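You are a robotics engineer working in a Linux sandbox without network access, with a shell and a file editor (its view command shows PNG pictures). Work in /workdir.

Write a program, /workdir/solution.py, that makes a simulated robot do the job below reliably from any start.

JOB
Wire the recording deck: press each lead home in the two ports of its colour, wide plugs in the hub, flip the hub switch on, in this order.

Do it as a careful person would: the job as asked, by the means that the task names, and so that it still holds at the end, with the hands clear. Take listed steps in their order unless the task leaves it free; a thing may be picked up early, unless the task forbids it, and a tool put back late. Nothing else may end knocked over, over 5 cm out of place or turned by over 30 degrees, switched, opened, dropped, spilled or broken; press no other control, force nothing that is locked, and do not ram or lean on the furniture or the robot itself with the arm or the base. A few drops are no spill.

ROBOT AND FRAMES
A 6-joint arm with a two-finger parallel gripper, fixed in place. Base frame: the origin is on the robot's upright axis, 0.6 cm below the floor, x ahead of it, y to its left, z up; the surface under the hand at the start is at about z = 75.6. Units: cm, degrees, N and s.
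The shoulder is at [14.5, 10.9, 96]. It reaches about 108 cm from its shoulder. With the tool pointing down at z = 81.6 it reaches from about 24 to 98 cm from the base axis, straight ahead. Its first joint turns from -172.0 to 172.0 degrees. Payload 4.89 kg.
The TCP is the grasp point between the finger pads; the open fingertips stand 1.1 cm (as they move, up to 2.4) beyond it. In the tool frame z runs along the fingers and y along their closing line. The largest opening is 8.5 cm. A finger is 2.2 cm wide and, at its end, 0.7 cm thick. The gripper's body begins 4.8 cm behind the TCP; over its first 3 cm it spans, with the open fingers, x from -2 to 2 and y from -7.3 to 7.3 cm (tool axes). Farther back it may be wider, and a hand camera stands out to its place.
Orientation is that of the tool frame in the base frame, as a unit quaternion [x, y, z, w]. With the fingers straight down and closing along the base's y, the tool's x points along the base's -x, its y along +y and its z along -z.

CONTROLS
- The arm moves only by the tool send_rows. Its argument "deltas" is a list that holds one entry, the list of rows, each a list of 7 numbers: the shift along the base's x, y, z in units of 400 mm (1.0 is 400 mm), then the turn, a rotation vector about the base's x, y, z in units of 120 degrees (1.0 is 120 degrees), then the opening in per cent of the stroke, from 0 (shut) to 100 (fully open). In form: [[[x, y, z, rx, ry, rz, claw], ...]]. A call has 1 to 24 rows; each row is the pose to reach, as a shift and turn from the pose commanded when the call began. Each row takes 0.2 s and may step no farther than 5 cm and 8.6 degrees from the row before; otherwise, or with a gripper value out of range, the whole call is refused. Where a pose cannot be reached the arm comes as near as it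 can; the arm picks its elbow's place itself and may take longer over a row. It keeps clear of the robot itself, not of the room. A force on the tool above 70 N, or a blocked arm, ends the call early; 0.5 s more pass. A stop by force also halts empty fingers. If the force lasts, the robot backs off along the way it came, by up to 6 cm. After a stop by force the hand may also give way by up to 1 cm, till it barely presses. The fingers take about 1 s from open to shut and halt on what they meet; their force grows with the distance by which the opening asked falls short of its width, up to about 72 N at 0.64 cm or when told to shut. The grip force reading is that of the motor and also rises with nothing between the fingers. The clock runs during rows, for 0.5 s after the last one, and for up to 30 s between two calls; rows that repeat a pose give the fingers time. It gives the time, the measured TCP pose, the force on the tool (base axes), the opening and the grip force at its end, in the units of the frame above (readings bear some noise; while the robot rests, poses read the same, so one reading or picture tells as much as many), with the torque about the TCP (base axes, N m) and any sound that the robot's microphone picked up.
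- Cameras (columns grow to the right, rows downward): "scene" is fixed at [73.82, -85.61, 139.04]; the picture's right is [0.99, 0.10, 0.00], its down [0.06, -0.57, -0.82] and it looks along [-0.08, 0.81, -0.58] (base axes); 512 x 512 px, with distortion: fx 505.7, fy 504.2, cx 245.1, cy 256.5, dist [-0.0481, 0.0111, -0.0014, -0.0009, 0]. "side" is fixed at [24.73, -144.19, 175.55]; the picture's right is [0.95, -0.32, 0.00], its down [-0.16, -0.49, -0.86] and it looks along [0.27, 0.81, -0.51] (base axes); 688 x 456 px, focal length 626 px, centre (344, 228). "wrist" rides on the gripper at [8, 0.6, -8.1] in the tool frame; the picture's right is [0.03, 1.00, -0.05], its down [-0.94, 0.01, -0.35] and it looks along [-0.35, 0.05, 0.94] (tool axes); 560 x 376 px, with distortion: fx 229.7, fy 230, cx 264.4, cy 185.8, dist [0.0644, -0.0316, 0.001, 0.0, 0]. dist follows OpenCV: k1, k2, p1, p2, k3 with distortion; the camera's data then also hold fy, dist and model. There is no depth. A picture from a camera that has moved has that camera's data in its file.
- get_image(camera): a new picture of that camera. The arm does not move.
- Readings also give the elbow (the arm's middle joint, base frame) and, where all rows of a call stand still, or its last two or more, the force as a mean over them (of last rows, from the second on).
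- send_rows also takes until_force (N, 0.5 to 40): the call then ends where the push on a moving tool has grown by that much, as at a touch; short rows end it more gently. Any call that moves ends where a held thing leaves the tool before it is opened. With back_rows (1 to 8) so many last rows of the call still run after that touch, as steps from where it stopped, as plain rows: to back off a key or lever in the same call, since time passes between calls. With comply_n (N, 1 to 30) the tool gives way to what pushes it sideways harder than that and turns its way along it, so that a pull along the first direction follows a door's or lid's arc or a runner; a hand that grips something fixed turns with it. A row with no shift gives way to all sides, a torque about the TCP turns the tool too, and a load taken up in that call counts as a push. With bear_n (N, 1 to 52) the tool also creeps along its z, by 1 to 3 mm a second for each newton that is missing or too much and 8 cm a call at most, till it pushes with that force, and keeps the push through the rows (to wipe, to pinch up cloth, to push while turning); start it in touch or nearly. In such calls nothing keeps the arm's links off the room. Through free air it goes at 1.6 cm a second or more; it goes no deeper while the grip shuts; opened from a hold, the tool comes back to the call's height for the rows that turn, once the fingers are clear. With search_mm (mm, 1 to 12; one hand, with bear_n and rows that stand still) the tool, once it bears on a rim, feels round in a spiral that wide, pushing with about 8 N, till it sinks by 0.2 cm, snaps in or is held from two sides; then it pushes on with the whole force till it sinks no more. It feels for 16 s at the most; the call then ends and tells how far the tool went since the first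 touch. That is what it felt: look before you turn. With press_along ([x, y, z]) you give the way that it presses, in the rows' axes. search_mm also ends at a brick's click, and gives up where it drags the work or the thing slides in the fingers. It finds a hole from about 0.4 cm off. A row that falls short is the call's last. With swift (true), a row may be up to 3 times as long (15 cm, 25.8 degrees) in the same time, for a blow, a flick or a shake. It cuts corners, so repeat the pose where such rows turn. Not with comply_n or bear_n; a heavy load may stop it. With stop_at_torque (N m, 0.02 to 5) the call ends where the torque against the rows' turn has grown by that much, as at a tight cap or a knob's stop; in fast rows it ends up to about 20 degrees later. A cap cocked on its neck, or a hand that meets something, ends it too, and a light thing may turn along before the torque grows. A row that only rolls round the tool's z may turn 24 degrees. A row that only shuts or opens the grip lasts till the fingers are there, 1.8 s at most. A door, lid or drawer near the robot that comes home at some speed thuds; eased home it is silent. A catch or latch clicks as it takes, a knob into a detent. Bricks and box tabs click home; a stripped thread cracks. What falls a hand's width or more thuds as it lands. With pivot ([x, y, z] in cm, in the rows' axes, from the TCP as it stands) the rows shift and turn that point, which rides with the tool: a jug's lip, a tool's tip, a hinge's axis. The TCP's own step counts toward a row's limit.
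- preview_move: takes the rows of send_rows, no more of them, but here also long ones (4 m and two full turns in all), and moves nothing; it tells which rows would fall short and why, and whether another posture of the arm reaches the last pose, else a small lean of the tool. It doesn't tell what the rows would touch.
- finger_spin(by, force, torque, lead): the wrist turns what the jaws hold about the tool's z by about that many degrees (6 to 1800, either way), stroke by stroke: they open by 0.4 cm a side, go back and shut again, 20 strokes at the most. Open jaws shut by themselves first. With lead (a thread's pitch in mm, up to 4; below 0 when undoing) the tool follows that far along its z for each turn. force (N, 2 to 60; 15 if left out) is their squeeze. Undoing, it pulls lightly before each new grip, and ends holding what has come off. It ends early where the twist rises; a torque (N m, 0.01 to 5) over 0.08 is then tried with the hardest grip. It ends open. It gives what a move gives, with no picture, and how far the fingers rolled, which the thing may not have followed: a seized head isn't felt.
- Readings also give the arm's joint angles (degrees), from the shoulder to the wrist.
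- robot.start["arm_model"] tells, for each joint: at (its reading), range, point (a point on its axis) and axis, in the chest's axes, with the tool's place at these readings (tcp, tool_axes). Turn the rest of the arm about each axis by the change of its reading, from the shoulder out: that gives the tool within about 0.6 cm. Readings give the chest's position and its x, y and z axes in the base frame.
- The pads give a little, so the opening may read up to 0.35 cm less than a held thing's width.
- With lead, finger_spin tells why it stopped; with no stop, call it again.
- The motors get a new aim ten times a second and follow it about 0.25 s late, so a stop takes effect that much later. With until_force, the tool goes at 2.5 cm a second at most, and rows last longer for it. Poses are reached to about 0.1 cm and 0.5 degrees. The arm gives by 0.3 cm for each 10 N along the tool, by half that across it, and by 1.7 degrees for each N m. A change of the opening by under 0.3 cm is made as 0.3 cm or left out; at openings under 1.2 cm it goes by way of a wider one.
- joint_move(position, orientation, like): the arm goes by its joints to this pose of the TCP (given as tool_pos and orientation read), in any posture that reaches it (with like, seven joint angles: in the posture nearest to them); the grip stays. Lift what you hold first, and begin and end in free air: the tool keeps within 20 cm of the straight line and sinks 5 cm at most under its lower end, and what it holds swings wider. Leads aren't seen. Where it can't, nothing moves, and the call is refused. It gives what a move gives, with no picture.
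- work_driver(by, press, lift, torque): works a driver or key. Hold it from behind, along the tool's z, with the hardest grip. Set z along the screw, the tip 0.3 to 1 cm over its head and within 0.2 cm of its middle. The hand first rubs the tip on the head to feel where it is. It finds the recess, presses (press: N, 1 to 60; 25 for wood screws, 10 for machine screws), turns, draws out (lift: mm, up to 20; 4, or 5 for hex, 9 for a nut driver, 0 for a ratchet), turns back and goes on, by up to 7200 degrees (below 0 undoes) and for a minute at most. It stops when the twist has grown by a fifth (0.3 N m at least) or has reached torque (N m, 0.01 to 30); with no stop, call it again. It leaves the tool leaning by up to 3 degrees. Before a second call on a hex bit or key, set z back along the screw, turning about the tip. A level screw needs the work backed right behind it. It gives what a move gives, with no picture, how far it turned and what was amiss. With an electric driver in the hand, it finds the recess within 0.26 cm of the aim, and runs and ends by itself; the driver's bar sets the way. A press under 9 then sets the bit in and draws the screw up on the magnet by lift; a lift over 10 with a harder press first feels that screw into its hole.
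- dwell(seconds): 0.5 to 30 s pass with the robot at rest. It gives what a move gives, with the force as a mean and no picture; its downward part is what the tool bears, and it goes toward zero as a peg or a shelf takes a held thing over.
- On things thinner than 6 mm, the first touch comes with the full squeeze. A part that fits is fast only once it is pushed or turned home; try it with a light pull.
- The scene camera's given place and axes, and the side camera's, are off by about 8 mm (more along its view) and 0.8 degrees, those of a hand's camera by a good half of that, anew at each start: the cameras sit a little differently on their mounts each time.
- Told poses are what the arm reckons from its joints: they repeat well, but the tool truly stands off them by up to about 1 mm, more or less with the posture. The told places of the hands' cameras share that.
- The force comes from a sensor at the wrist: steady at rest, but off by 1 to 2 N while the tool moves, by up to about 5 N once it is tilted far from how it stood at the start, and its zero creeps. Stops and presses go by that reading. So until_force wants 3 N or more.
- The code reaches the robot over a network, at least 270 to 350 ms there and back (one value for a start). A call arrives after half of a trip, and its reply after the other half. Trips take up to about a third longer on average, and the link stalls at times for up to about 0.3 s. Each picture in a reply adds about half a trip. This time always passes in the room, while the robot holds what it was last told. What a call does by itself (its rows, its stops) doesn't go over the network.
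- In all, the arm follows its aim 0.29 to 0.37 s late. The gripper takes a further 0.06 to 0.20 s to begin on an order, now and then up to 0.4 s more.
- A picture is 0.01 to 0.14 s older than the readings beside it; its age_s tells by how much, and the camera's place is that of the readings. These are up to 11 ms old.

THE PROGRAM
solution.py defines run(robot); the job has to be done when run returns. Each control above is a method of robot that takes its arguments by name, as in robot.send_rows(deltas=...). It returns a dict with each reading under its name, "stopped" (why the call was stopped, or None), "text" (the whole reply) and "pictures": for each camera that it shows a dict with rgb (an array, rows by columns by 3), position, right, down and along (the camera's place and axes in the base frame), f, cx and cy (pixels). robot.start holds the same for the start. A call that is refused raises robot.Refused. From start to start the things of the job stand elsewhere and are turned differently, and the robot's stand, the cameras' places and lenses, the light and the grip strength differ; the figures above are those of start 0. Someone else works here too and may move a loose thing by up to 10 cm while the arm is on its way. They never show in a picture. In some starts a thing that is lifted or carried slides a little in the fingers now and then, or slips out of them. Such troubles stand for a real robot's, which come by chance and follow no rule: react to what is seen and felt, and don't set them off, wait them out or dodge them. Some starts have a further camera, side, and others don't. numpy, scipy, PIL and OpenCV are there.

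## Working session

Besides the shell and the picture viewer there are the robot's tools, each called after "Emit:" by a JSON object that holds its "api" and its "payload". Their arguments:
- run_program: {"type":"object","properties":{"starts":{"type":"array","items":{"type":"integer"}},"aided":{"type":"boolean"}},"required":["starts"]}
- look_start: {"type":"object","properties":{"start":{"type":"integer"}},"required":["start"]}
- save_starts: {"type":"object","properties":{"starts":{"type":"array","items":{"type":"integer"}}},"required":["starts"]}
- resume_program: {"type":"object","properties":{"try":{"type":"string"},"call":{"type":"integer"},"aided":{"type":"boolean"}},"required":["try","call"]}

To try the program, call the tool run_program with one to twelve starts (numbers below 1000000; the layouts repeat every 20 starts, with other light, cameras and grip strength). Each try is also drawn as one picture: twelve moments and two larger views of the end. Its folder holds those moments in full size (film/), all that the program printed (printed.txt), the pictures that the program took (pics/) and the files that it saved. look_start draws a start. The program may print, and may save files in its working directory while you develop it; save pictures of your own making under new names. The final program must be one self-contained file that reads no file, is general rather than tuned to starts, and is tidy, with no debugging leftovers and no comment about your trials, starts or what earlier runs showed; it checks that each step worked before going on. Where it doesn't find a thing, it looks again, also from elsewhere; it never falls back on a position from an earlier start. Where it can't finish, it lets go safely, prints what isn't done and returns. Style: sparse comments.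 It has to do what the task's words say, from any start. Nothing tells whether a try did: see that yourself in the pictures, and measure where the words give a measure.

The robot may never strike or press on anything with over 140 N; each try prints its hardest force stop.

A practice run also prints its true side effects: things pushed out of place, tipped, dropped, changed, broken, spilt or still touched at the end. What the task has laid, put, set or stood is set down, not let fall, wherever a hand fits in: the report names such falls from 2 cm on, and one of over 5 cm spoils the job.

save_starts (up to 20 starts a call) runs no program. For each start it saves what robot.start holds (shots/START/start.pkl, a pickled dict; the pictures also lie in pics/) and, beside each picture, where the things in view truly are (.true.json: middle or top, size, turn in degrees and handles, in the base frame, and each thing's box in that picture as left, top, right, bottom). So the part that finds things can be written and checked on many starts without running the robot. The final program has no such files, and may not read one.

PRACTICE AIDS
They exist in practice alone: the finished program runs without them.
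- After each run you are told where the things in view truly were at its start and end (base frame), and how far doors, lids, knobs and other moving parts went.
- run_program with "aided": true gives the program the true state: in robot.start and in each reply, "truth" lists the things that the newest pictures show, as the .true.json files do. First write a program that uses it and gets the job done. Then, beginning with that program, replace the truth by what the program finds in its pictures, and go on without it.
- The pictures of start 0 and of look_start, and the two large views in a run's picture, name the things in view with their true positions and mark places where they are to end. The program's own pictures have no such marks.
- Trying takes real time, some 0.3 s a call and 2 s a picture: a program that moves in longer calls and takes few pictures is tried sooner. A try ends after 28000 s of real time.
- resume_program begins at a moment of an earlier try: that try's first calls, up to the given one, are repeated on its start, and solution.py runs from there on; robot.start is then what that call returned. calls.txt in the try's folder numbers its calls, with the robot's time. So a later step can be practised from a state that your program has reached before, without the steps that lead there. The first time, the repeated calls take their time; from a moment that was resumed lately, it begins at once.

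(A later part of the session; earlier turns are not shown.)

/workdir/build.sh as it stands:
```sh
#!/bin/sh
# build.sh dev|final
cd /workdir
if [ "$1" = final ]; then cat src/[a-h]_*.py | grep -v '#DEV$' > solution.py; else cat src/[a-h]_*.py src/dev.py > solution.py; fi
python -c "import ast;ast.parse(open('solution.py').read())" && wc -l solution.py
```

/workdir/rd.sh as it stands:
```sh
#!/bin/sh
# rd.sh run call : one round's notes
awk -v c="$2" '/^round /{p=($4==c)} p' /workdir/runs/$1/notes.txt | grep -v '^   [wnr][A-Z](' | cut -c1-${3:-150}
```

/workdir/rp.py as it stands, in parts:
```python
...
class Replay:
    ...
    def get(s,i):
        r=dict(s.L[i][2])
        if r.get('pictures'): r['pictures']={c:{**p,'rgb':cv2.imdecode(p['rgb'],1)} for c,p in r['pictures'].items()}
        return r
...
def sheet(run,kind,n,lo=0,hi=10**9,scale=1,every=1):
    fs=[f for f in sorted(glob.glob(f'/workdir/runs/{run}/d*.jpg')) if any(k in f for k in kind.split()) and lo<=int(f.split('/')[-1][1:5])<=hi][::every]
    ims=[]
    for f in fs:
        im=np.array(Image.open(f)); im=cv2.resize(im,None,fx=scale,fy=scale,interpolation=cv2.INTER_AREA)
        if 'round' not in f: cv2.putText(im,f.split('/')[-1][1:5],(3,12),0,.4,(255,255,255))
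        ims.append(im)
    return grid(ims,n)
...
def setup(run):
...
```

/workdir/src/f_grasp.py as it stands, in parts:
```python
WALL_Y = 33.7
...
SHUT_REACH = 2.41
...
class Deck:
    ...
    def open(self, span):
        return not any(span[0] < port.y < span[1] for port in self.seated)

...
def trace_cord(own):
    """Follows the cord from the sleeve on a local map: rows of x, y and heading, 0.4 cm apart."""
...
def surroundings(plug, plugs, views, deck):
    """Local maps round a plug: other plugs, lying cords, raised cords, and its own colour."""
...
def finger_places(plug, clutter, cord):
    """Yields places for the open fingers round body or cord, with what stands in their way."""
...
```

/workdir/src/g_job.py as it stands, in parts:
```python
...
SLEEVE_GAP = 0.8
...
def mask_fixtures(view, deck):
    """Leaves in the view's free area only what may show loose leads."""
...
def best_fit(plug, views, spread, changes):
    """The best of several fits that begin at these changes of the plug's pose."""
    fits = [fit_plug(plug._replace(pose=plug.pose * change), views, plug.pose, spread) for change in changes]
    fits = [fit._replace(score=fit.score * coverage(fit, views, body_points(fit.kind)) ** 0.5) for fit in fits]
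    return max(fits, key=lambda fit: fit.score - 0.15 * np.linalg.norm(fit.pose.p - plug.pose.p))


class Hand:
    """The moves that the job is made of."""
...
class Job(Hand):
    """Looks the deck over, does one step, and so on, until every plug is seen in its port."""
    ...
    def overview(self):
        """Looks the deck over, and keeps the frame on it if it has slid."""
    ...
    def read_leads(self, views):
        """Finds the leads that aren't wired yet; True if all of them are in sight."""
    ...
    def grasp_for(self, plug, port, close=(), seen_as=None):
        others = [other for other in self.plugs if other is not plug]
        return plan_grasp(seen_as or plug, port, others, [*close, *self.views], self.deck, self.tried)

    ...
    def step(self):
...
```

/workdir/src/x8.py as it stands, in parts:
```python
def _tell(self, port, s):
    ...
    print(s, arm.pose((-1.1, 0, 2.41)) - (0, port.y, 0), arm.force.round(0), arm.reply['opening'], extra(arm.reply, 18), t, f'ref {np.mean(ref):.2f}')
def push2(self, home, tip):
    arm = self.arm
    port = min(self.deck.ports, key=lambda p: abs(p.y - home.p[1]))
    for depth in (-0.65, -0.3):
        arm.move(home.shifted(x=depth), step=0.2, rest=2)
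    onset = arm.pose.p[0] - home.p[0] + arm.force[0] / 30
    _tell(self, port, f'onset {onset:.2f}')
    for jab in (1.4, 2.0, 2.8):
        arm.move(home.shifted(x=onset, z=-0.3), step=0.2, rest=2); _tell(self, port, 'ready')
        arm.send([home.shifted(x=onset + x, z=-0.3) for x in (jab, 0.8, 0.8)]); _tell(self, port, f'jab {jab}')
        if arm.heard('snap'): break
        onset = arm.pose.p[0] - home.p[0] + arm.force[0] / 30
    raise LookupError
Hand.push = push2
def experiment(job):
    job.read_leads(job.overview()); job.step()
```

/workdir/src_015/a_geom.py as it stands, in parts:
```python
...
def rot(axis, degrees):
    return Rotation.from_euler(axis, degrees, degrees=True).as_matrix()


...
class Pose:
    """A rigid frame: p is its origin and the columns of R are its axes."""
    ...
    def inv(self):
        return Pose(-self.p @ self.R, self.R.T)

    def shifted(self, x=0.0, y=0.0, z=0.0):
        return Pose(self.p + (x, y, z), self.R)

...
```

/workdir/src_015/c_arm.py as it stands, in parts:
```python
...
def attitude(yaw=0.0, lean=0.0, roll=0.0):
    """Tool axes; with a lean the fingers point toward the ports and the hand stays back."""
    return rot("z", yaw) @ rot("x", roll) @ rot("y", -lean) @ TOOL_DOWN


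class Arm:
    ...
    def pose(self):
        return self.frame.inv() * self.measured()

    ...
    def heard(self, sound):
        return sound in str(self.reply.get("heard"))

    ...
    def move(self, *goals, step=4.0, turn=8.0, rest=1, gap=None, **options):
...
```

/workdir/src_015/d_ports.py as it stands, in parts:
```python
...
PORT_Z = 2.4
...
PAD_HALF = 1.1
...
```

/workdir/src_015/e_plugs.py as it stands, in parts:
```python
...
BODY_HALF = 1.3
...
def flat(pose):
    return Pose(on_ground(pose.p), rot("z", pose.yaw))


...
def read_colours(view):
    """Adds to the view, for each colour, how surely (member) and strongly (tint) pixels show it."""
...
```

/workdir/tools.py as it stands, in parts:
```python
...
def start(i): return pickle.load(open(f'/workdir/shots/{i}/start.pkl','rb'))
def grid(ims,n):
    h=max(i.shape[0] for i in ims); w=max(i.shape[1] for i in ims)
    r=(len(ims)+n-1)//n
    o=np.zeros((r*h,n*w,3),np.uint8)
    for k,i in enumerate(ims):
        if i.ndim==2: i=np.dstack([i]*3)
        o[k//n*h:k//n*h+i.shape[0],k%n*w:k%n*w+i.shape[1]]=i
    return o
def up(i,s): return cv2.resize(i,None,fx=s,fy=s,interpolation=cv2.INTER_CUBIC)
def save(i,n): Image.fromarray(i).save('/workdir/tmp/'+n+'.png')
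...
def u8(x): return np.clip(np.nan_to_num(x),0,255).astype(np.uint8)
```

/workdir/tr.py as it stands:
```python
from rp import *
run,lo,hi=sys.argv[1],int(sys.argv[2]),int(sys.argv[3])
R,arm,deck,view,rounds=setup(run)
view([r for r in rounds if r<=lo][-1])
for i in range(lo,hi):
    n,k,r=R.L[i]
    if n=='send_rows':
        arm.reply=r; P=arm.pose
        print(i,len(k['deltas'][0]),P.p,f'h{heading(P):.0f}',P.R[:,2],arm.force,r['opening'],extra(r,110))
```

```bash
cd /workdir; python - <<'E'
t=open('src/x8.py').read()
t=t[:t.index('def push2')]+'''def push2(self, home, tip):
    arm = self.arm
    port = min(self.deck.ports, key=lambda p: abs(p.y - home.p[1]))
    T = lambda s: _tell(self, port, s)
    for depth in (-0.65, -0.3, -0.15):
        arm.move(home.shifted(x=depth), step=0.2, rest=2)
    T('pushed')
    middle = arm.pose.p[0] - home.p[0] - 1.35
    mouth = Pose((0.1, port.y, PORT_Z))
    arm.move(mouth * Pose(R=rot('y', 6)) * mouth.inv() * home.shifted(x=-0.35), turn=2, rest=2); T('tilted')
    edge = Pose((-PAD_HALF, 0, SHUT_REACH))
    def stance(x, z, lean=0.0):
        return Pose((x, port.y, z), attitude(0, lean)) * edge.inv()
    behind = middle - BODY_HALF - 0.7
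    wide, aside = 2.4, -0.5 * (port.y > WALL_Y - 7)
    arm.move(gap=wide, rest=3); T('released')
    arm.move(stance(behind, PORT_Z + 0.2).shifted(y=aside), step=0.4, until_force=7); T('back')
    arm.move(stance(behind, -0.3).shifted(y=aside), step=0.3, until_force=4); T('down')
    z = (arm.pose * edge).p[2] + 0.12
    arm.move(stance(behind, z), gap=SLEEVE_GAP, rest=4); T('narrow')
    arm.move(stance(behind + 1.5, z), step=0.1, until_force=6); T('touch')
    x = (arm.pose * edge).p[0]
    arm.move(stance(x + 0.1, z), stance(x + 0.1, z + 0.5), step=0.1, rest=2); T('lift')
    arm.move(stance(x - 0.3, z + 0.5), step=0.1, rest=2); T('off')
    arm.move(stance(x - 0.3, z), step=0.1, rest=2); T('down')
    arm.move(stance(behind + 1.5, z), step=0.1, until_force=6); T('touch')
    x = (arm.pose * edge).p[0]
    for lean in range(0, -13, -3):
        arm.move(stance(x, z - 1.5, lean), step=0.3, turn=1.5, rest=2); T(lean)
        if arm.heard('snap'): break
    raise LookupError
Hand.push = push2
def experiment(job):
    job.read_leads(job.overview()); job.step()
'''
open('src/x9.py','w').write(t)
E
python mkres.py x9 3 018_start4:196 018_start3:388 018_start1:297
```

```text
1806 solution.py
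```

Emit:
{"api": "resume_program", "payload": {"try": "018_start3", "call": 387, "aided": true}}

```text
start 3: the program ran to its end; ended at 982 s after 59 calls; force stops 0; side effects: rd panel is still touched; rd red b is still touched; rd red is still touched; picture: runs/025_start3/film.png
truly, at the start (base frame, cm): red lead middle [41.6, 45.8, 75.5]; wide red plug middle [47.0, 55.7, 75.7], turned -45.0 degrees; narrow red plug middle [49.9, 52.7, 75.7], turned -44.0 degrees; yellow lead middle [19.1, 74.0, 75.4]; wide yellow plug middle [29.5, 78.1, 75.7], turned -112.0 degrees; narrow yellow plug middle [29.8, 71.0, 75.7], turned -100.0 degrees; green lead middle [57.9, 30.9, 75.5]; wide green plug middle [58.2, 41.0, 75.7], turned -36.0 degrees; narrow green plug middle [65.9, 40.3, 75.7], turned -11.0 degrees; white lead middle [36.1, 54.5, 75.7]; wide white plug middle [44.8, 62.7, 75.8], turned -18.0 degrees; narrow white plug middle [42.5, 59.8, 75.7], turned -36.0 degrees; orange lead middle [47.5, 40.2, 75.5]; round orange plug middle [53.4, 50.8, 75.8], turned -39.0 degrees; round orange plug middle [58.4, 43.8, 75.8], turned -65.0 degrees; blue lead middle [30.3, 62.2, 75.5]
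truly, at the end (base frame, cm): red lead middle [27.6, 64.6, 75.8]; wide red plug middle [39.7, 54.7, 75.7], turned 83.0 degrees; narrow red plug middle [27.3, 81.5, 76.2], turned -160.0 degrees; yellow lead middle [30.7, 63.8, 76.9]; wide yellow plug middle [44.3, 64.5, 77.6], turned 135.0 degrees; narrow yellow plug middle [33.0, 75.5, 77.7], turned 136.0 degrees; green lead middle [31.1, 63.2, 76.6]; wide green plug middle [41.9, 66.8, 77.6], turned 134.0 degrees; narrow green plug middle [37.6, 71.0, 77.6], turned 135.0 degrees; white lead middle [47.5, 37.8, 75.5]; wide white plug middle [54.3, 48.1, 75.7], turned -21.0 degrees; narrow white plug middle [56.6, 41.1, 75.7], turned -41.0 degrees; orange lead middle [53.4, 31.7, 75.6]; round orange plug middle [59.0, 41.8, 75.8], turned -45.0 degrees; round orange plug middle [63.8, 37.0, 75.8], turned -50.0 degrees; blue lead middle [56.2, 30.2, 75.5]
pushed [-1.04  0.08  2.32] [-7. -0. -1.] 1.29  plug [-1.81  0.03  2.39] yaw -0 tilt 0 ref -1.33
tilted [-1.02  0.08  2.45] [-2.  2. -1.] 1.29  plug [-1.81  0.03  2.59] yaw -0 tilt -6 ref -1.33
released [-0.99  0.02  2.54] [-0.  0. -0.] 2.35  plug [-1.81 -0.25  2.29] yaw 10 tilt 2 ref -1.33
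back [-3.67 -0.42  2.62] [ 1. -0.  0.] 2.35  plug [-1.6  -0.89  1.79] yaw 26 tilt 16 ref -1.33
down [-3.65 -0.43  0.15] [ 0. -0.  3.] 2.35 ['stopped in row 11:'] plug [-1.67 -0.54  0.99] yaw 30 tilt 23 ref -1.33
narrow [-3.73 -0.04  0.24] [ 1. -0.  1.] 0.73  plug [-1.73  0.81  0.79] yaw 37 tilt 16 ref -1.33
touch [-2.25  0.01  0.23] [-0. -0.  1.] 0.73  plug [-1.09  1.58  0.69] yaw 66 tilt 13 ref -1.33
lift [-2.17 -0.02  0.68] [-0.  0. -0.] 0.73  plug [-1.09  1.58  0.89] yaw 66 tilt 9 ref -1.33
off [-2.52  0.04  0.67] [0. 0. 0.] 0.73  plug [-1.23  1.58  0.59] yaw 56 tilt 7 ref -1.33
down [-2.58  0.01  0.25] [-0. -0.  1.] 0.73  plug [-1.3   1.51  0.69] yaw 54 tilt 13 ref -1.33
touch [-2.29  0.    0.26] [-1.  1.  2.] 0.73  plug [-1.09  1.72  0.69] yaw 61 tilt 13 ref -1.33
0 [-2.25 -0.   -0.02] [-7. -2. 23.] 0.73  plug [-1.16  1.65  0.89] yaw 62 tilt 21 ref -1.33
-3 [-2.25  0.03 -0.03] [-7. -2. 24.] 0.73  plug [-1.09  1.72  0.89] yaw 63 tilt 20 ref -1.33
-6 [-2.24  0.03 -0.02] [-7. -2. 24.] 0.73  plug [-1.09  1.72  0.89] yaw 64 tilt 19 ref -1.33
-9 [-2.26  0.04 -0.02] [-8. -2. 24.] 0.73  plug [-1.09  1.72  0.89] yaw 65 tilt 19 ref -1.33
-12 [-2.25  0.02 -0.06] [-8. -2. 25.] 0.73  plug [-1.09  1.72  0.89] yaw 65 tilt 19 ref -1.33
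EXC
```

```bash
cd /workdir; ./rd.sh 018_start0 395 170; ./rd.sh 018_start0 431 170; ./rd.sh 018_start8 384 150 | tail -9; ./rd.sh 018_start7 943 130 | tail -22 | head -12; grep '^round' runs/018_start4/notes.txt | awk '{printf "%s:%s ",$4,$12}'
```

```text
round 11 call 395 t 888 seated 5 latched 5 slid 0.2
   seat yellow 21.0 [-0.17 -0.13 -0.03] 0.82 [0.99 0.99 0.93]
  plan 2.3 B[-31,-23]2 O[-29,-20]2 R[-6,7]1 W[-24,-18]2
   narrow [-6.22  5.94  0.45] 17 score 0.75 grasp 0.8 cost 1.0
  -> narrow red to 27.5
   close [ 0.04 -0.03 -0.  ] -2 0.54
   grasp cost 1.53 firm True body True gap 3.27 [-0.38  0.15  0.22] skew -25 lean 8 z 0.45 true [-0.11  0.12 -0.02] -179 tilt 90
   landed [-0.01  0.09  0.02] 
   shut 1.32 72.0 
   carried [ 0.13 -1.72 -0.78] 1.28 
   held [ 0.09 -0.04  0.01] pitch -0.3 score 0.32 kept 0.30 true [-0.1   0.1   0.03] 179 tilt 90
   blocked [-3.   -1.52  1.85] [ 0.22 -4.37 -2.  ] ['stopped in row 8: the force on the tool changed by as much a']
   held [-0.   -0.04  0.01] pitch -0.2 score 0.32 kept 0.30 true [0.01 0.1  0.03] 180 tilt 90
   aside [-9.5  1.5] 1
   carried [-0.27  0.11 -0.24] 1.28 
   FAILED
  shift [0. 0. 0.] [-0.  0.  0.] 19 16
round 12 call 431 t 973 seated 5 latched 5 slid 0.2
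   seat yellow 5.1 [-0.14 -0.07  0.08] 0.87 [0.99 0.99 0.99]
   seat yellow 21.0 [-0.17 -0.09  0.  ] 0.85 [0.99 0.99 0.98]
   seat green 14.5 [-0.25 -0.05  0.01] 0.7 [0.98 0.98 0.93]
   seat green 8.5 [-0.17  0.04 -0.01] 0.82 [0.99 0.99 0.99]
  plan 2.3 B[-31,-23]2 O[-29,-20]2 R[-6,5]1 W[-24,-18]2
   narrow [-6.64  3.98  0.45] -4 score 0.86 grasp 2.0 cost 3.2
  -> narrow red to 27.5
   close [ 0.04  0.02 -0.  ] 0 0.8
   grasp cost 2.06 firm False body True gap 2.34 [-0.45  0.    0.22] skew 0 lean 8 z 0.45 true [-0.11  0.16 -0.02] -180 tilt 90
   landed [0.02 0.01 0.03] 
   shut 1.28 71.6 
   aside [-5.75 -3.  ] 1
   carried [-0.34 -0.46 -0.18] 1.28 
  shift [0. 0. 0.] [-0.  0.  0.] 14 12
   held [0.07 0.03 0.  ] pitch -3.0 score 0.68 kept 0.65 true [-0.3  -0.08  0.12] -180 tilt 93
      -0.65 [-0.61  0.03 -0.04] [-0.33 -0.6   0.27] 1.28 
      -0.30 [-0.42  0.01 -0.13] [-3.24 -0.15 -2.75] 1.28 
      0.05 [-0.17  0.01 -0.14] [-9.39  0.16 -1.01] 1.28 
      0.40 [ 0.18  0.02 -0.12] [-8.81 -0.56 -1.05] 1.28 
      lever 0 [-1.78 -0.09  0.41] [-10.   -14.5   33.99] P 9 
      lever -3 [-1.8  -0.11  0.34] [-11.97 -15.23  31.54] P 35 
      lever -6 [-1.82 -0.14  0.27] [-12.99 -14.52  30.67] P 31 
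      lever -9 [-1.86 -0.15  0.21] [-14.1  -14.95  29.63] P 43 
      lever 0 [-1.73 -0.27  0.03] [-10.6  -11.77  41.  ] P -6 
      lever -3 [-1.75 -0.26  0.02] [-15.27 -13.36  41.81] P 14 
      lever -6 [-1.75 -0.28  0.03] [-17.73 -13.47  42.33] P 21 
45:0.0 74:0.0 105:0.0 134:0.0 165:0.0 196:0.0 254:0.5 299:1.1 342:1.4 385:1.8 429:2.5 460:2.5 489:2.5 533:2.9 560:2.9 587:2.9 618:2.9 645:2.9 672:2.9 699:2.9 726:2.9 753:2.9 780:2.9 807:2.9 834:2.9 861:2.9 892:2.9 919:2.9 946:2.9 973:2.9 1004:2.9 
```

View /workdir/runs/025_start3/film.png

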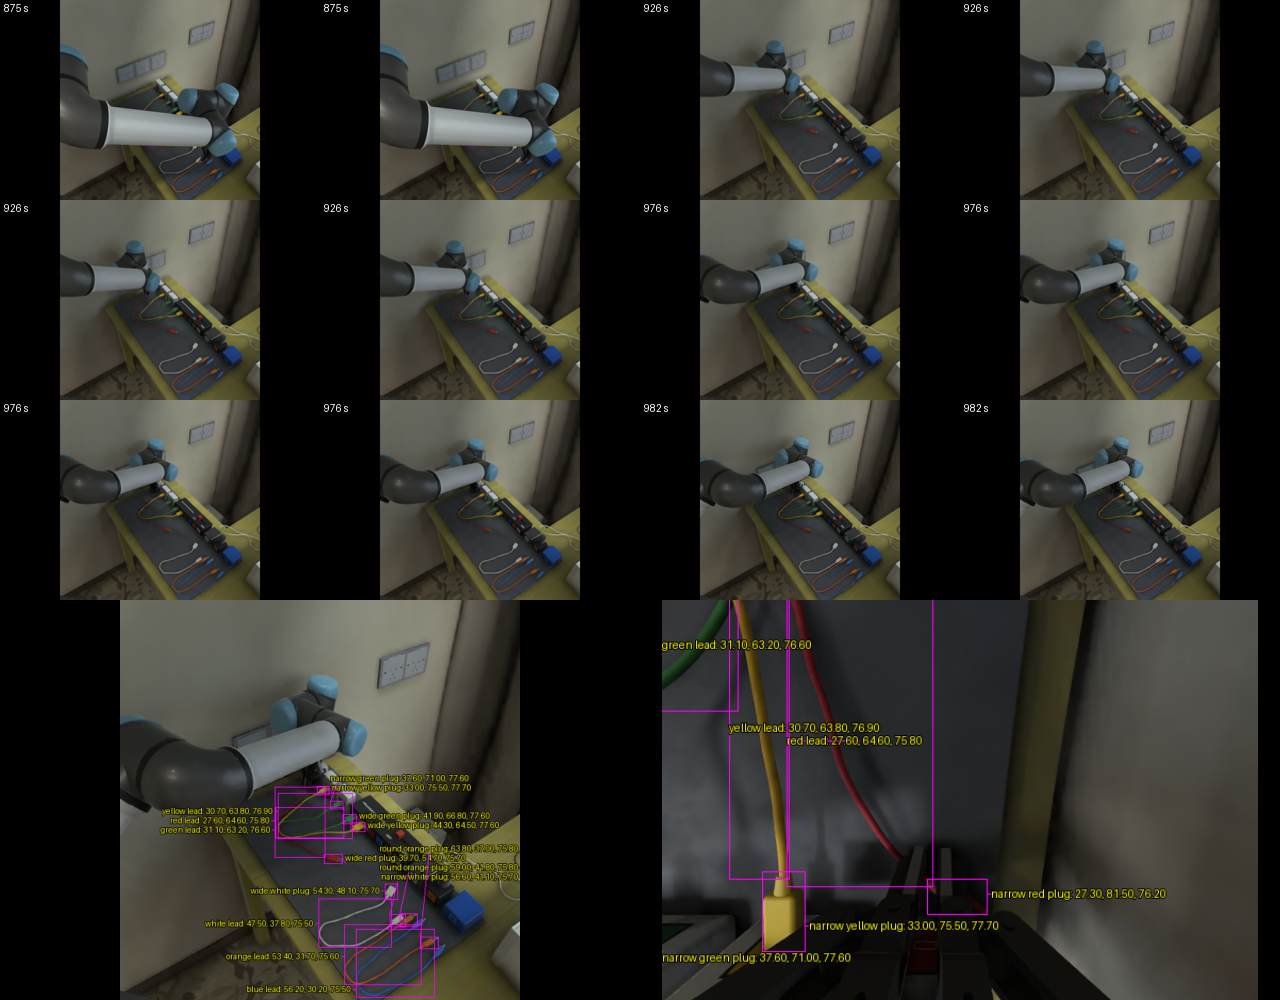

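```bash
cd /workdir; ./build.sh dev; python - <<'E'
from rp import *
R=Replay('018_start0')
ims=[]
for i in range(396,416):
    r=R.get(i)
    if r.get('pictures'): ims.append(cv2.resize(r['pictures']['wrist']['rgb'],None,fx=.9,fy=.9)); print(i)
a=sheet('018_start0','round',2,360,431,0.63)
b=grid(ims[:4],2)
save(grid([a,b],1),'a')
E
python tr.py 018_start0 402 412
```

```text
1806 solution.py
398
405
409
402 3 [-6.94  6.11  2.56] h-10 [ 0.13 -0.03 -0.99] [-0.36 -0.75  0.99] 1.32 
403 8 [-6.91  6.19  6.46] h-10 [ 0.14 -0.02 -0.99] [ 0.17 -0.27 -2.  ] 1.28 
404 12 [-8.77 25.09  6.49] h-0 [ 0.14 -0.   -0.99] [ 0.13 -1.72 -0.78] 1.28 
406 18 [-6.38 25.95  6.36] h-1 [ 0.13  0.   -0.99] [ 0.22 -4.37 -2.  ] 1.28 ['stopped in row 8: the force on the tool changed by as much as was asked; the commanded pose now lies on the ro']
407 8 [-8.85 25.9   6.37] h-0 [ 0.13  0.   -0.99] [ 1.71 -7.61 -2.3 ] 1.28 
408 3 [-8.88 25.26  6.69] h1 [ 0.13  0.   -0.99] [-0.04 -1.3  -0.46] 1.28 
410 8 [-11.3   25.07   6.6 ] h1 [ 0.13  0.   -0.99] [ 2.05 -5.58 -2.  ] 1.28 
411 5 [-8.71 24.97  6.51] h-0 [ 0.14 -0.01 -0.99] [-0.49 -0.5  -0.34] 1.28 
```

View /workdir/tmp/a.png

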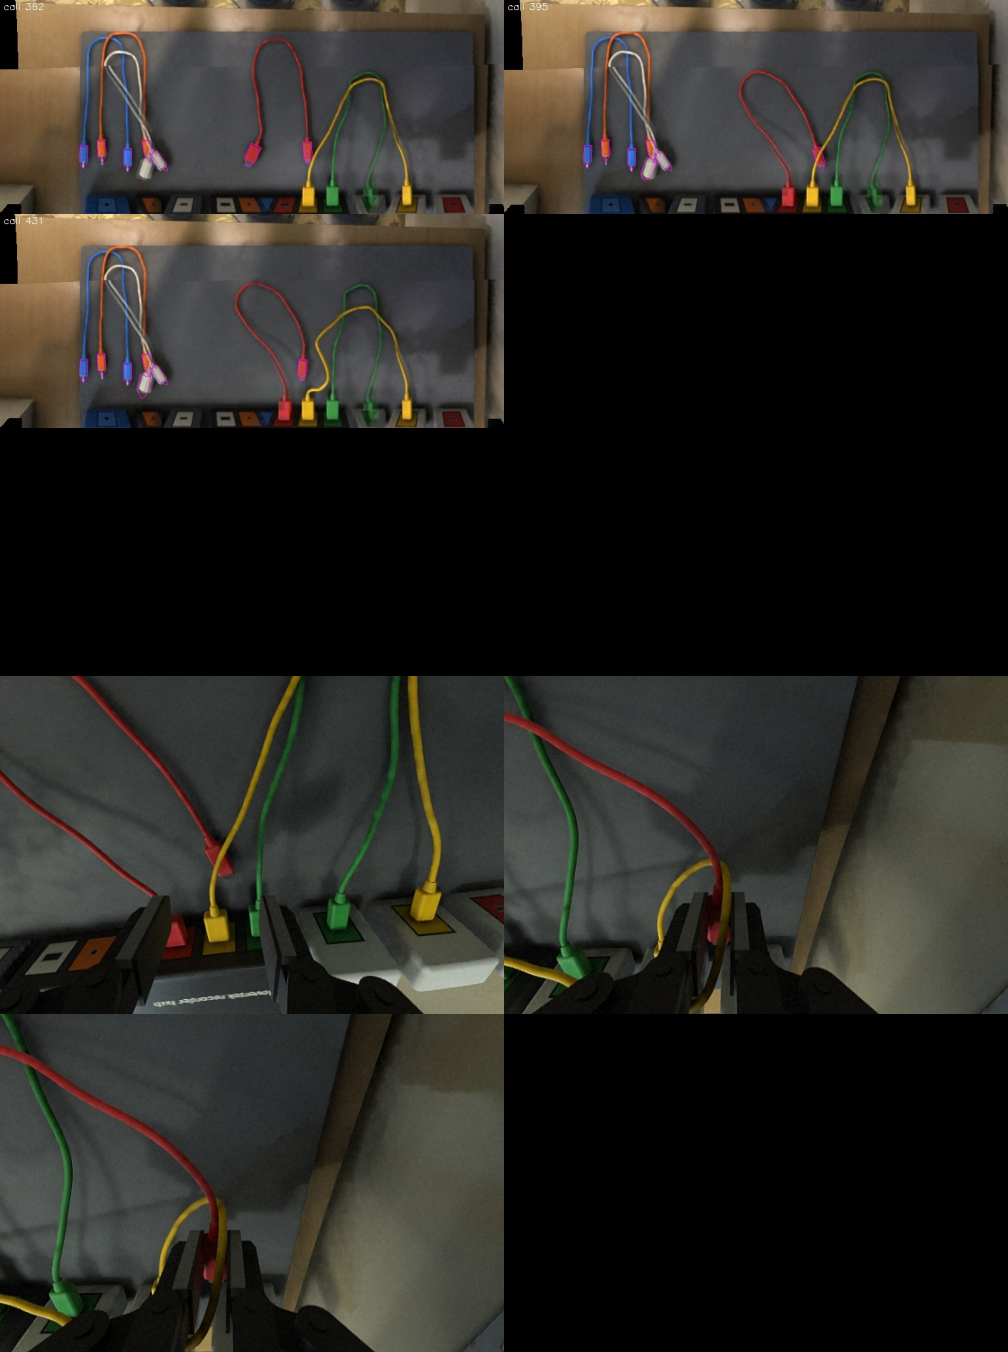

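```bash
cd /workdir; grep -h -B1 -A2 blocked runs/018_start8/notes.txt runs/015_*/notes.txt | cut -c1-110 | head -40; python tr.py 018_start7 744 758 | cut -c1-120;  python tr.py 018_start7 773 783 | cut -c1-120; python tr.py 018_start7 983 990 | cut -c1-120
```

```text
   held [-0.02  0.03 -0.  ] pitch -1.1 score 0.67 kept 0.65 true [-0.08 -0.15  0.04] -180 tilt 90
   blocked [-0.31 -0.06  1.93] [ 0.86 -0.25  0.1 ] ['stopped in row 14: the force on the tool changed by as mu
      -0.65 [-0.67  0.02  0.  ] [-0.5  -0.18  0.3 ] 1.27 
      -0.30 [-0.53  0.06  0.  ] [-6.61 -1.36  2.07] 1.27 
--
   held [-0.   -0.04 -0.01] pitch 0.9 score 0.70 kept 0.68 true [-0.05  0.03  0.02] -179 tilt 90
   blocked [-0.25 -0.12  1.83] [ 0.52 -2.09  1.1 ] ['stopped in row 14: the force on the tool changed by as mu
      -0.65 [-0.74  0.09 -0.03] [-2.16 -0.29  0.59] 1.28 
      -0.30 [-0.69  0.06 -0.01] [-10.77  -1.33   1.94] 1.28 
744 14 [-8.81 25.04  6.66] h-0 [ 0.14  0.   -0.99] [-0.17  0.13 -0.14] 1.28 
746 18 [-4.09 27.17  6.67] h1 [ 0.14  0.01 -0.99] [-0.32 -0.38 -0.6 ] 1.28 ['stopped in row 13: the force on the tool ch
747 7 [-3.46 27.29  4.58] h0 [ 0.14  0.09 -0.99] [-1.01 -0.15 -0.4 ] 1.28 
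748 5 [-2.87 27.32  4.63] h0 [ 0.14  0.09 -0.99] [-1.46  0.04 -0.21] 1.28 
749 4 [-2.66 27.31  4.62] h-0 [ 0.14  0.09 -0.99] [-5.47 -0.46  0.06] 1.28 
750 4 [-2.45 27.33  4.64] h0 [ 0.13  0.08 -0.99] [-9.95 -1.09  0.8 ] 1.28 
751 4 [-2.07 27.32  4.65] h0 [ 0.13  0.08 -0.99] [-10.8   -0.67   1.75] 1.28 
752 2 [-2.07 27.32  4.65] h0 [ 0.13  0.09 -0.99] [-1.38  0.37 -0.3 ] 1.28 
753 3 [-2.15 27.3   4.61] h0 [ 0.13  0.08 -0.99] [-0.87  0.56 -0.25] 1.96 
754 8 [-3.23 27.31  4.52] h-0 [ 0.06  0.05 -1.  ] [-0.61 -2.07  0.9 ] 1.96 ['stopped in row 5: the force on the tool cha
755 4 [-3.13 27.35  4.56] h0 [ 0.06  0.04 -1.  ] [-0.85 -3.34  1.32] 1.32 
756 9 [-3.25 27.35  4.44] h0 [ 0.05  0.04 -1.  ] [-3.55 -0.92  0.2 ] 1.32 ['stopped in row 4: the force on the tool chan
757 19 [-3.25 27.35  4.45] h0 [ 0.05  0.04 -1.  ] [-3.79 -1.7   0.7 ] 1.32 ['stopped in row 4: the force on the tool cha
773 4 [-2.37 27.28  2.55] h1 [-0.11  0.01 -0.99] [-21.11 -19.78  41.46] 1.28 
774 6 [-2.58 27.28  2.49] h-1 [-0.03  0.02 -1.  ] [  6.84 -14.78  -0.6 ] 1.28 
775 3 [-2.63 27.14  2.42] h-1 [-0.02  0.02 -1.  ] [-0.49 -2.49 -1.13] 1.96 
776 4 [-2.63 27.09  2.44] h-1 [-0.02  0.01 -1.  ] [-0.89 -1.66 -0.8 ] 1.96 ['stopped in row 2: the force on the tool cha
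777 5 [-2.61 26.92  2.49] h-1 [-0.02  0.02 -1.  ] [-1.82 -4.11  0.8 ] 2.96 ['stopped in row 2: the force on the tool cha
778 4 [-2.63 26.94  3.32] h-1 [-0.02  0.02 -1.  ] [-0.56 -3.08  1.6 ] 2.96 ['stopped in row 3: the force on the tool cha
779 5 [-2.62 26.82  2.94] h-1 [-0.02  0.03 -1.  ] [ -2.3  -10.35   0.92] 5.96 ['stopped in row 3: the force on the tool 
780 4 [-2.53 26.89  4.04] h-1 [-0.02  0.03 -1.  ] [-1.27 -3.14  1.  ] 5.96 ['stopped in row 3: the force on the tool cha
781 4 [-5.75 23.07 11.72] h-0 [-0.   -0.02 -1.  ] [-1.03 -0.54 -0.02] 8.52 
983 4 [-2.82 27.13  2.5 ] h-1 [-0.02  0.   -1.  ] [-0.04 -0.8  -0.9 ] 1.96 ['stopped in row 2: the force on the tool cha
984 5 [-2.93 26.92  2.52] h-1 [-0.03  0.01 -1.  ] [-0.09 -6.33 -6.32] 2.96 ['stopped in row 3: the force on the tool cha
985 4 [-2.89 26.96  3.38] h-1 [-0.03  0.01 -1.  ] [-0.36 -1.08  0.5 ] 2.96 ['stopped in row 3: the force on the tool cha
986 5 [-2.82 26.78  3.27] h-1 [-0.02  0.02 -1.  ] [-1.2  -5.44 -1.4 ] 5.96 ['stopped in row 2: the force on the tool cha
987 3 [-2.91 26.78  3.66] h-1 [-0.02  0.02 -1.  ] [-0.83 -4.16  2.  ] 5.96 ['stopped in row 2: the force on the tool cha
988 7 [-5.69 23.12 11.82] h-0 [-0.   -0.01 -1.  ] [-0.53 -0.05  0.27] 8.52 ['heard: pop']
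```

```bash
cd /workdir; python - <<'E'
from rp import *
fs=sorted(glob.glob('runs/018_start7/film/*'));print(fs)
R=Replay('018_start7')
ims=[R.get(i)['pictures']['wrist']['rgb'] for i in range(744,786) if R.L[i][2].get('pictures')][:2]
s=start(7)['pictures']
print(s.keys())
save(grid(ims+[s[k]['rgb'] for k in s if k!='wrist'],2),'a')
E
```

```text
['runs/018_start7/film/00_0s.png', 'runs/018_start7/film/01_50s.png', 'runs/018_start7/film/02_104s.png', 'runs/018_start7/film/03_211s.png', 'runs/018_start7/film/04_353s.png', 'runs/018_start7/film/05_544s.png', 'runs/018_start7/film/06_795s.png', 'runs/018_start7/film/07_979s.png', 'runs/018_start7/film/08_1206s.png', 'runs/018_start7/film/09_1566s.png', 'runs/018_start7/film/10_1926s.png', 'runs/018_start7/film/11_2314s.png']
dict_keys(['scene', 'wrist', 'side'])
```

View /workdir/tmp/a.png

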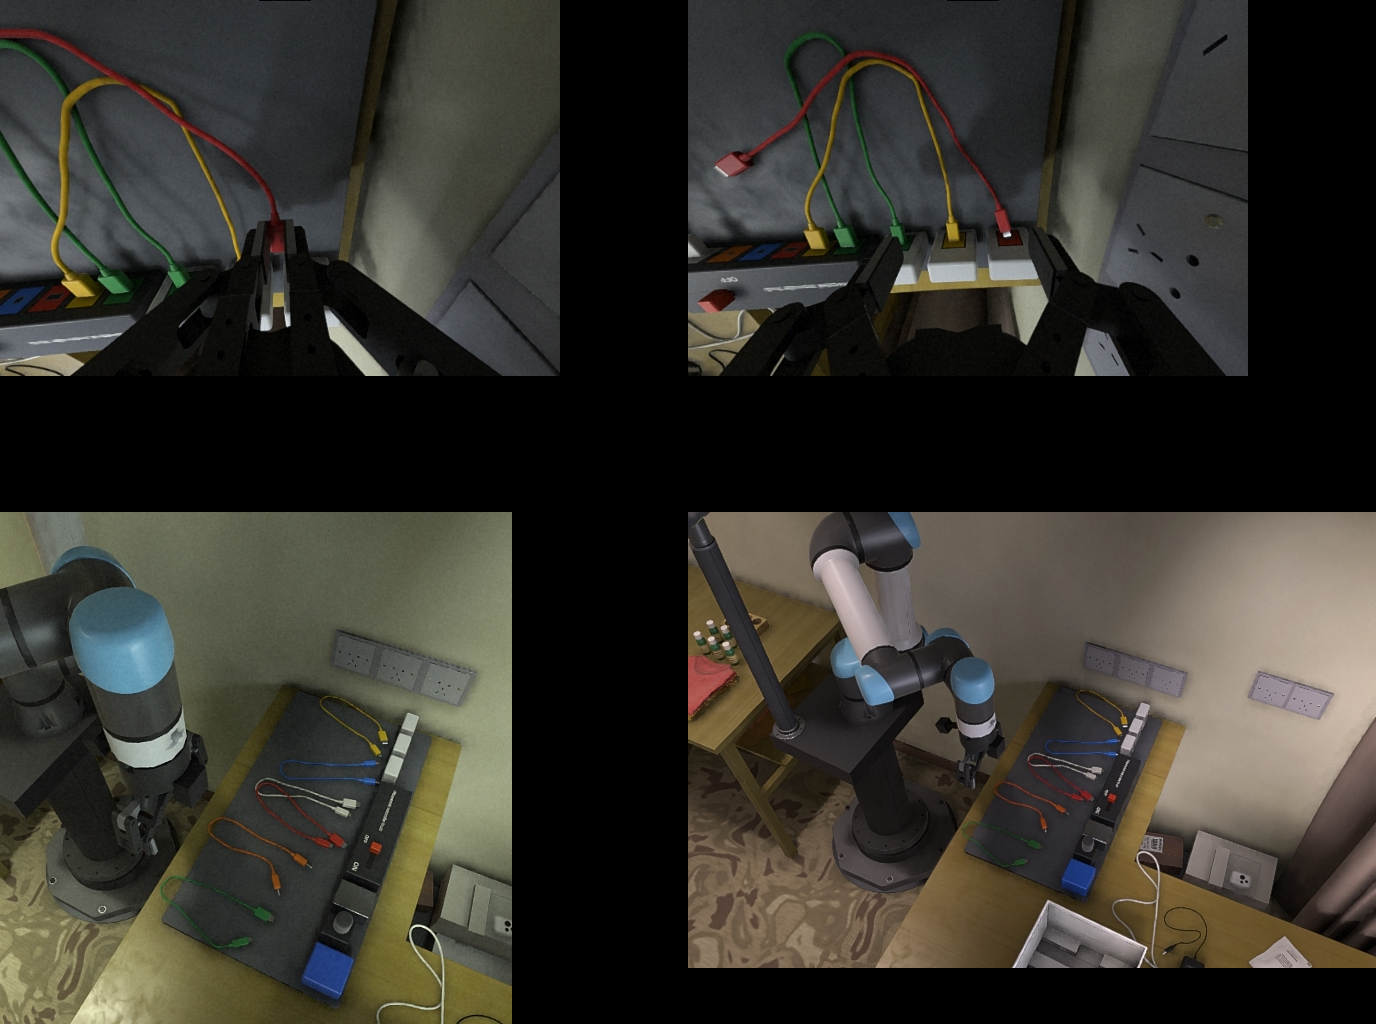

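```bash
cd /workdir; python - <<'E'
from rp import *
a=sheet('018_start4','round',3,455,700,0.55)
b=sheet('018_start4','grasp',6,489,860,0.73)
o=np.zeros((a.shape[0]+b.shape[0],max(a.shape[1],b.shape[1]),3),np.uint8); o[:a.shape[0],:a.shape[1]]=a; o[a.shape[0]:,:b.shape[1]]=b
save(o,'a')
E
cat >> rp.py <<'E'
def stack(*ims):
    o=np.zeros((sum(i.shape[0] for i in ims),max(i.shape[1] for i in ims),3),np.uint8); y=0
    for i in ims: o[y:y+i.shape[0],:i.shape[1]]=i; y+=i.shape[0]
    return o
E
for c in 533 560 618 645 672 699; do ./rd.sh 018_start4 $c 150 | grep -E 'grasp cost|shut|aside'; done
```

```text
   grasp cost 2.87 firm False body False gap 1.32 [-5.3  -0.19  0.22] skew 8 lean 8 z 0.45 true [ 0.11  0.03 -0.04] -178 tilt 90
   shut 0.29 28.8 
   aside [-8.   11.25] 1
   grasp cost 2.60 firm False body False gap 1.74 [-2.9  -0.    0.22] skew -0 lean 8 z 0.45 true [ 0.19  0.03 -0.03] -180 tilt 89
   shut 0.11 22.7 
   aside [-8.    3.75] 1
   grasp cost 2.84 firm False body False gap 1.50 [-5.54  2.82  0.22] skew -65 lean 8 z 0.71 true [0.07 0.02 0.01] 179 tilt 90
   shut 0.25 28.7 
   aside [-8.    3.75] 1
   grasp cost 4.07 firm True body True gap 2.74 [-0.45  0.    0.51] skew -0 lean 2 z 0.74 true [-0.06  0.01  0.07] 178 tilt 88
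   shut 1.92 29.3 
   aside [-8.    3.75] 1
   grasp cost 0.08 firm True body True gap 2.74 [-0.15 -0.    0.22] skew 0 lean 8 z 0.46 true [-0.31 -0.05  0.36] -179 tilt 90
   shut 1.88 29.4 
   aside [-8.75  8.25] 1
   grasp cost 2.05 firm True body True gap 2.44 [-0.15  0.15  0.22] skew -0 lean 8 z 0.65 true [ 0.01 -0.01  0.07] 180 tilt 90
   shut 1.88 28.5 
   aside [-8.  3.] 1
```

View /workdir/tmp/a.png

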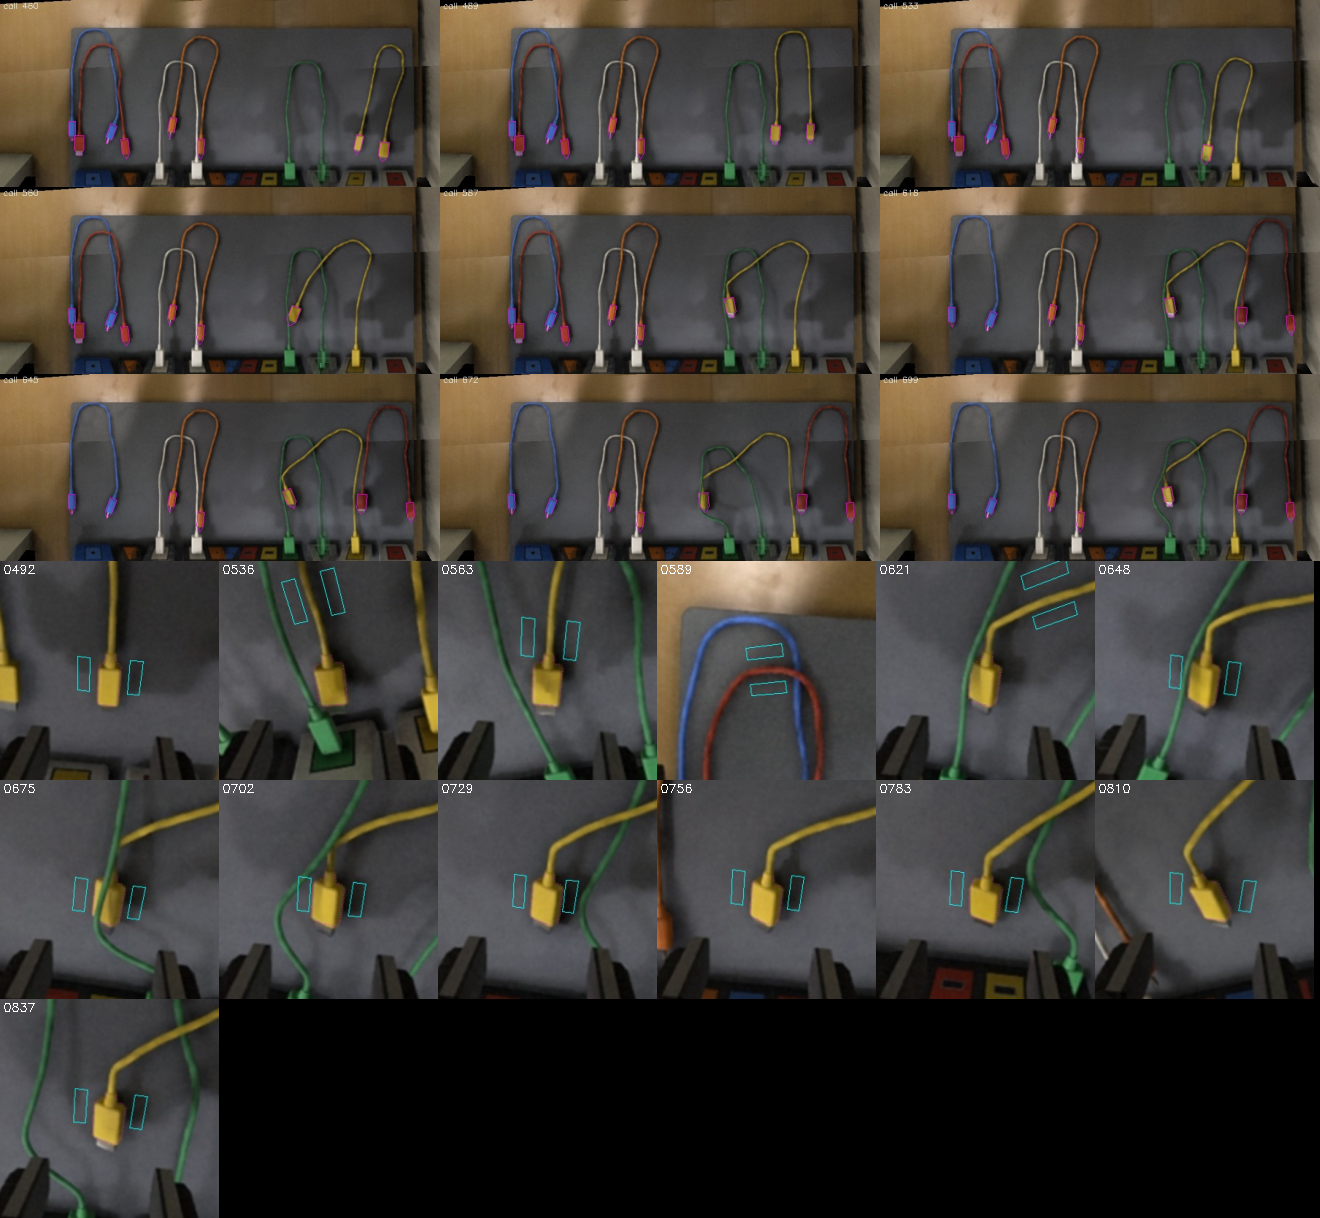

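```bash
cd /workdir; cat > t16.py <<'E'
from rp import *
ims=[]
for spec in sys.argv[1:]:
    run,c,col,kind=spec.split(':'); c=int(c)
    R,arm,deck,view,rounds=setup(run)
    job=Job(arm,deck); views=[read_colours(v) for v in view.all(c)]; job.read_leads(views)
    close=mask_fixtures(read_colours(view(c+3)),deck)
    plug=min((p for p in job.plugs if p.colour==col and p.kind.name==kind),key=lambda p:np.linalg.norm(p.pose.p[:2]-arm.pose.p[:2])); port=[p for p in deck.vacant if p.colour==col and p.kind.name==kind][0]
    again=best_fit(plug,[close],(0.4,0.4,0.03,1,1,12),[Pose()])
    g=job.grasp_for(plug,port,[close],again); print(again.pose.p,again.pose.yaw,g.cost,g.firm,g.on_body,(flat(again.pose).inv()*g.tool)((0,0,2.41)))
    cl,own=surroundings(again,[p for p in job.plugs if p is not plug],[close,*job.views],deck)
    print([ (round(x[3],2),x[4],x[5]) for x in finger_places(again,cl,trace_cord(own))][:3])
    ims+=[up(u8(cl[...,:3]*255),2),up(u8(cl[...,-1]*255),2),up(u8(own*255),2)]
save(grid(ims,6),'b')
E
python t16.py 018_start4:560:yellow:wide 018_start0:395:red:narrow; ./rd.sh 018_start4 560 | head -12; ./rd.sh 018_start7 373 | tail -22; ./rd.sh 018_start8 697 | tail -9; ./rd.sh 018_start7 45;  ./rd.sh 018_start7 653 | tail -7; python - <<'E'
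from rp import *
save(stack(grid([sheet('018_start7','round',1,c,c,.55) for c in (373,653)]+[sheet('018_start8','round',1,697,697,.55)],3),sheet('018_start7','grasp',6,40,190,0.73),sheet('018_start7','grasp held',6,373,440,0.73),grid([sheet('018_start7','grasp',1,c,c+5,.73) for c in (511,534,653)]+[sheet('018_start8','grasp',1,c,c+5,.73) for c in (45,697,723)],6)),'a')
E
```

```text
[-8.01  9.42  0.45] -21.65194582680386 2.6029999999999998 False False [-2.9  -0.    0.22]
[(np.float64(-0.45), 0, array([0., 0., 1., 0.])), (np.float64(-0.45), 12, array([0., 0., 1., 0.])), (np.float64(-0.45), 12, array([0., 0., 1., 0.]))]
[-6.17  5.93  0.45] 15.226185637766378 1.5297507439919478 True True [-0.38  0.15  0.22]
[(np.float64(-0.45), 0, array([0.  , 0.  , 0.93, 0.  ])), (np.float64(-0.45), 12, array([0.  , 0.  , 0.56, 0.  ])), (np.float64(-0.45), 12, array([0.  , 0.  , 1.25, 0.  ]))]
round 14 call 560 t 1196 seated 5 latched 5 slid 2.9
  plan 1.9 B[-31,-22]2 O[-13,-6]2 R[-31,-21]2 Y[8,23]1
   wide [-7.96  9.41  0.45] -22 score 0.81 grasp 2.4 cost 2.4
  -> wide yellow to 5.1
   close [-0.05 -0.01 -0.  ] 0 0.88
   grasp cost 2.60 firm False body False gap 1.74 [-2.9  -0.    0.22] skew -0 lean 8 z 0.45 true [ 0.19  0.03 -0.03] -180 tilt 89
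   landed [-0.01 -0.03 -0.02] 
   shut 0.11 22.7 
   aside [-8.    3.75] 1
   carried [0.56 1.1  0.03] 0.11 
  shift [0. 0. 0.] [ 0.  0. -0.] 32 24
round 11 call 373 t 780 seated 3 latched 3 slid 0.5
   seat green 14.5 [-0.   -0.02  0.05] 0.51 [0.4  0.98 0.97]
   seat white -8.5 [ 0.02 -0.07 -0.02] 0.56 [0.99 0.28 0.88]
  plan 1.4 B[-31,-24]2 G[5,13]1 O[-28,-19]2 R[-12,-2]2 Y[20,33]2
   wide [-5.12  6.54  0.45] 10 score 0.86 grasp 0.5 cost 0.5
  -> wide green to 8.5
   close [ 0.01 -0.03 -0.01] -2 0.63
   grasp cost 0.21 firm True body True gap 2.74 [-0.15  0.    0.22] skew -0 lean 8 z 0.44 true [ 0.14  0.05 -0.04] -178 tilt 90
   landed [ 0.04 -0.05  0.05] 
   shut 1.72 96.8 
   carried [-0.17 -0.53  0.54] 1.68 
   held [0.03 0.   0.  ] pitch -1.0 score 0.71 kept 0.66 true [ 0.07  0.   -0.02] -180 tilt 90
   held [-0.05  0.01 -0.01] pitch -0.5 score 0.71 kept 0.70 true [ 0.14  0.01 -0.02] -179 tilt 90
   aside [-9.5  9. ] 1
   carried [ 0.03 -0.16  0.45] 1.68 
   FAILED
  shift [0. 0. 0.] [0. 0. 0.] 19 17
   round [ -5.91 -20.06   0.55] 5 score 0.54 grasp 0.1 cost 0.3
  -> round blue to -1.7
   close [ 0.04 -0.02 -0.  ] -1 0.59
   grasp cost 0.08 firm True body True gap 2.24 [-0.15  0.    0.22] skew -0 lean 8 z 0.55 
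   landed [-0.05  0.03 -0.04] 
   shut 1.2 78.5 
   carried [ 2.27 -0.83 -4.5 ] 1.2 ['stopped in row 8: the force on the tool changed by as much a']
   FAILED
  shift [0. 0. 0.] [ 0. -0.  0.] 29 23
round 0 call 45 t 68 seated 0 latched 0 slid 0.0
  plan 6.1 B[7,18]2>-27 G[-31,-22]2>11 O[-17,-9]2>-27 R[-6,2]2 W[3,7]2>-16 Y[20,33]2
  -> move green [-25.5  24.5]
   pinch 0.3 [-29.6 -25.5] [-29.1  -25.16   0.  ] -10 -100
   landed [ 0.02 -0.05  0.06] 
   shut 0.04 96.3 
   FAILED
  shift [0. 0. 0.] [ 0. -0.  0.] 20 20
   wide [-3.48 -3.46  0.45] 14 score 0.69 grasp 2.7 cost 3.0
  -> move red [-24.    6.5]
   pinch 1.5 [-20.4 -11.4] [-20.18 -11.34   0.  ] 16 -74
   landed [-0.04  0.    0.37] ['stopped in row 6: the force on the tool changed by as much a']
   shut 0.12 96.9 
   snagged [-15.16  -9.23  17.8 ] [ 2.81  0.05 -3.5 ] ['stopped in row 9: the force on the tool changed by as much a']
  shift [0. 0. 0.] [0. 0. 0.] 17 11
```

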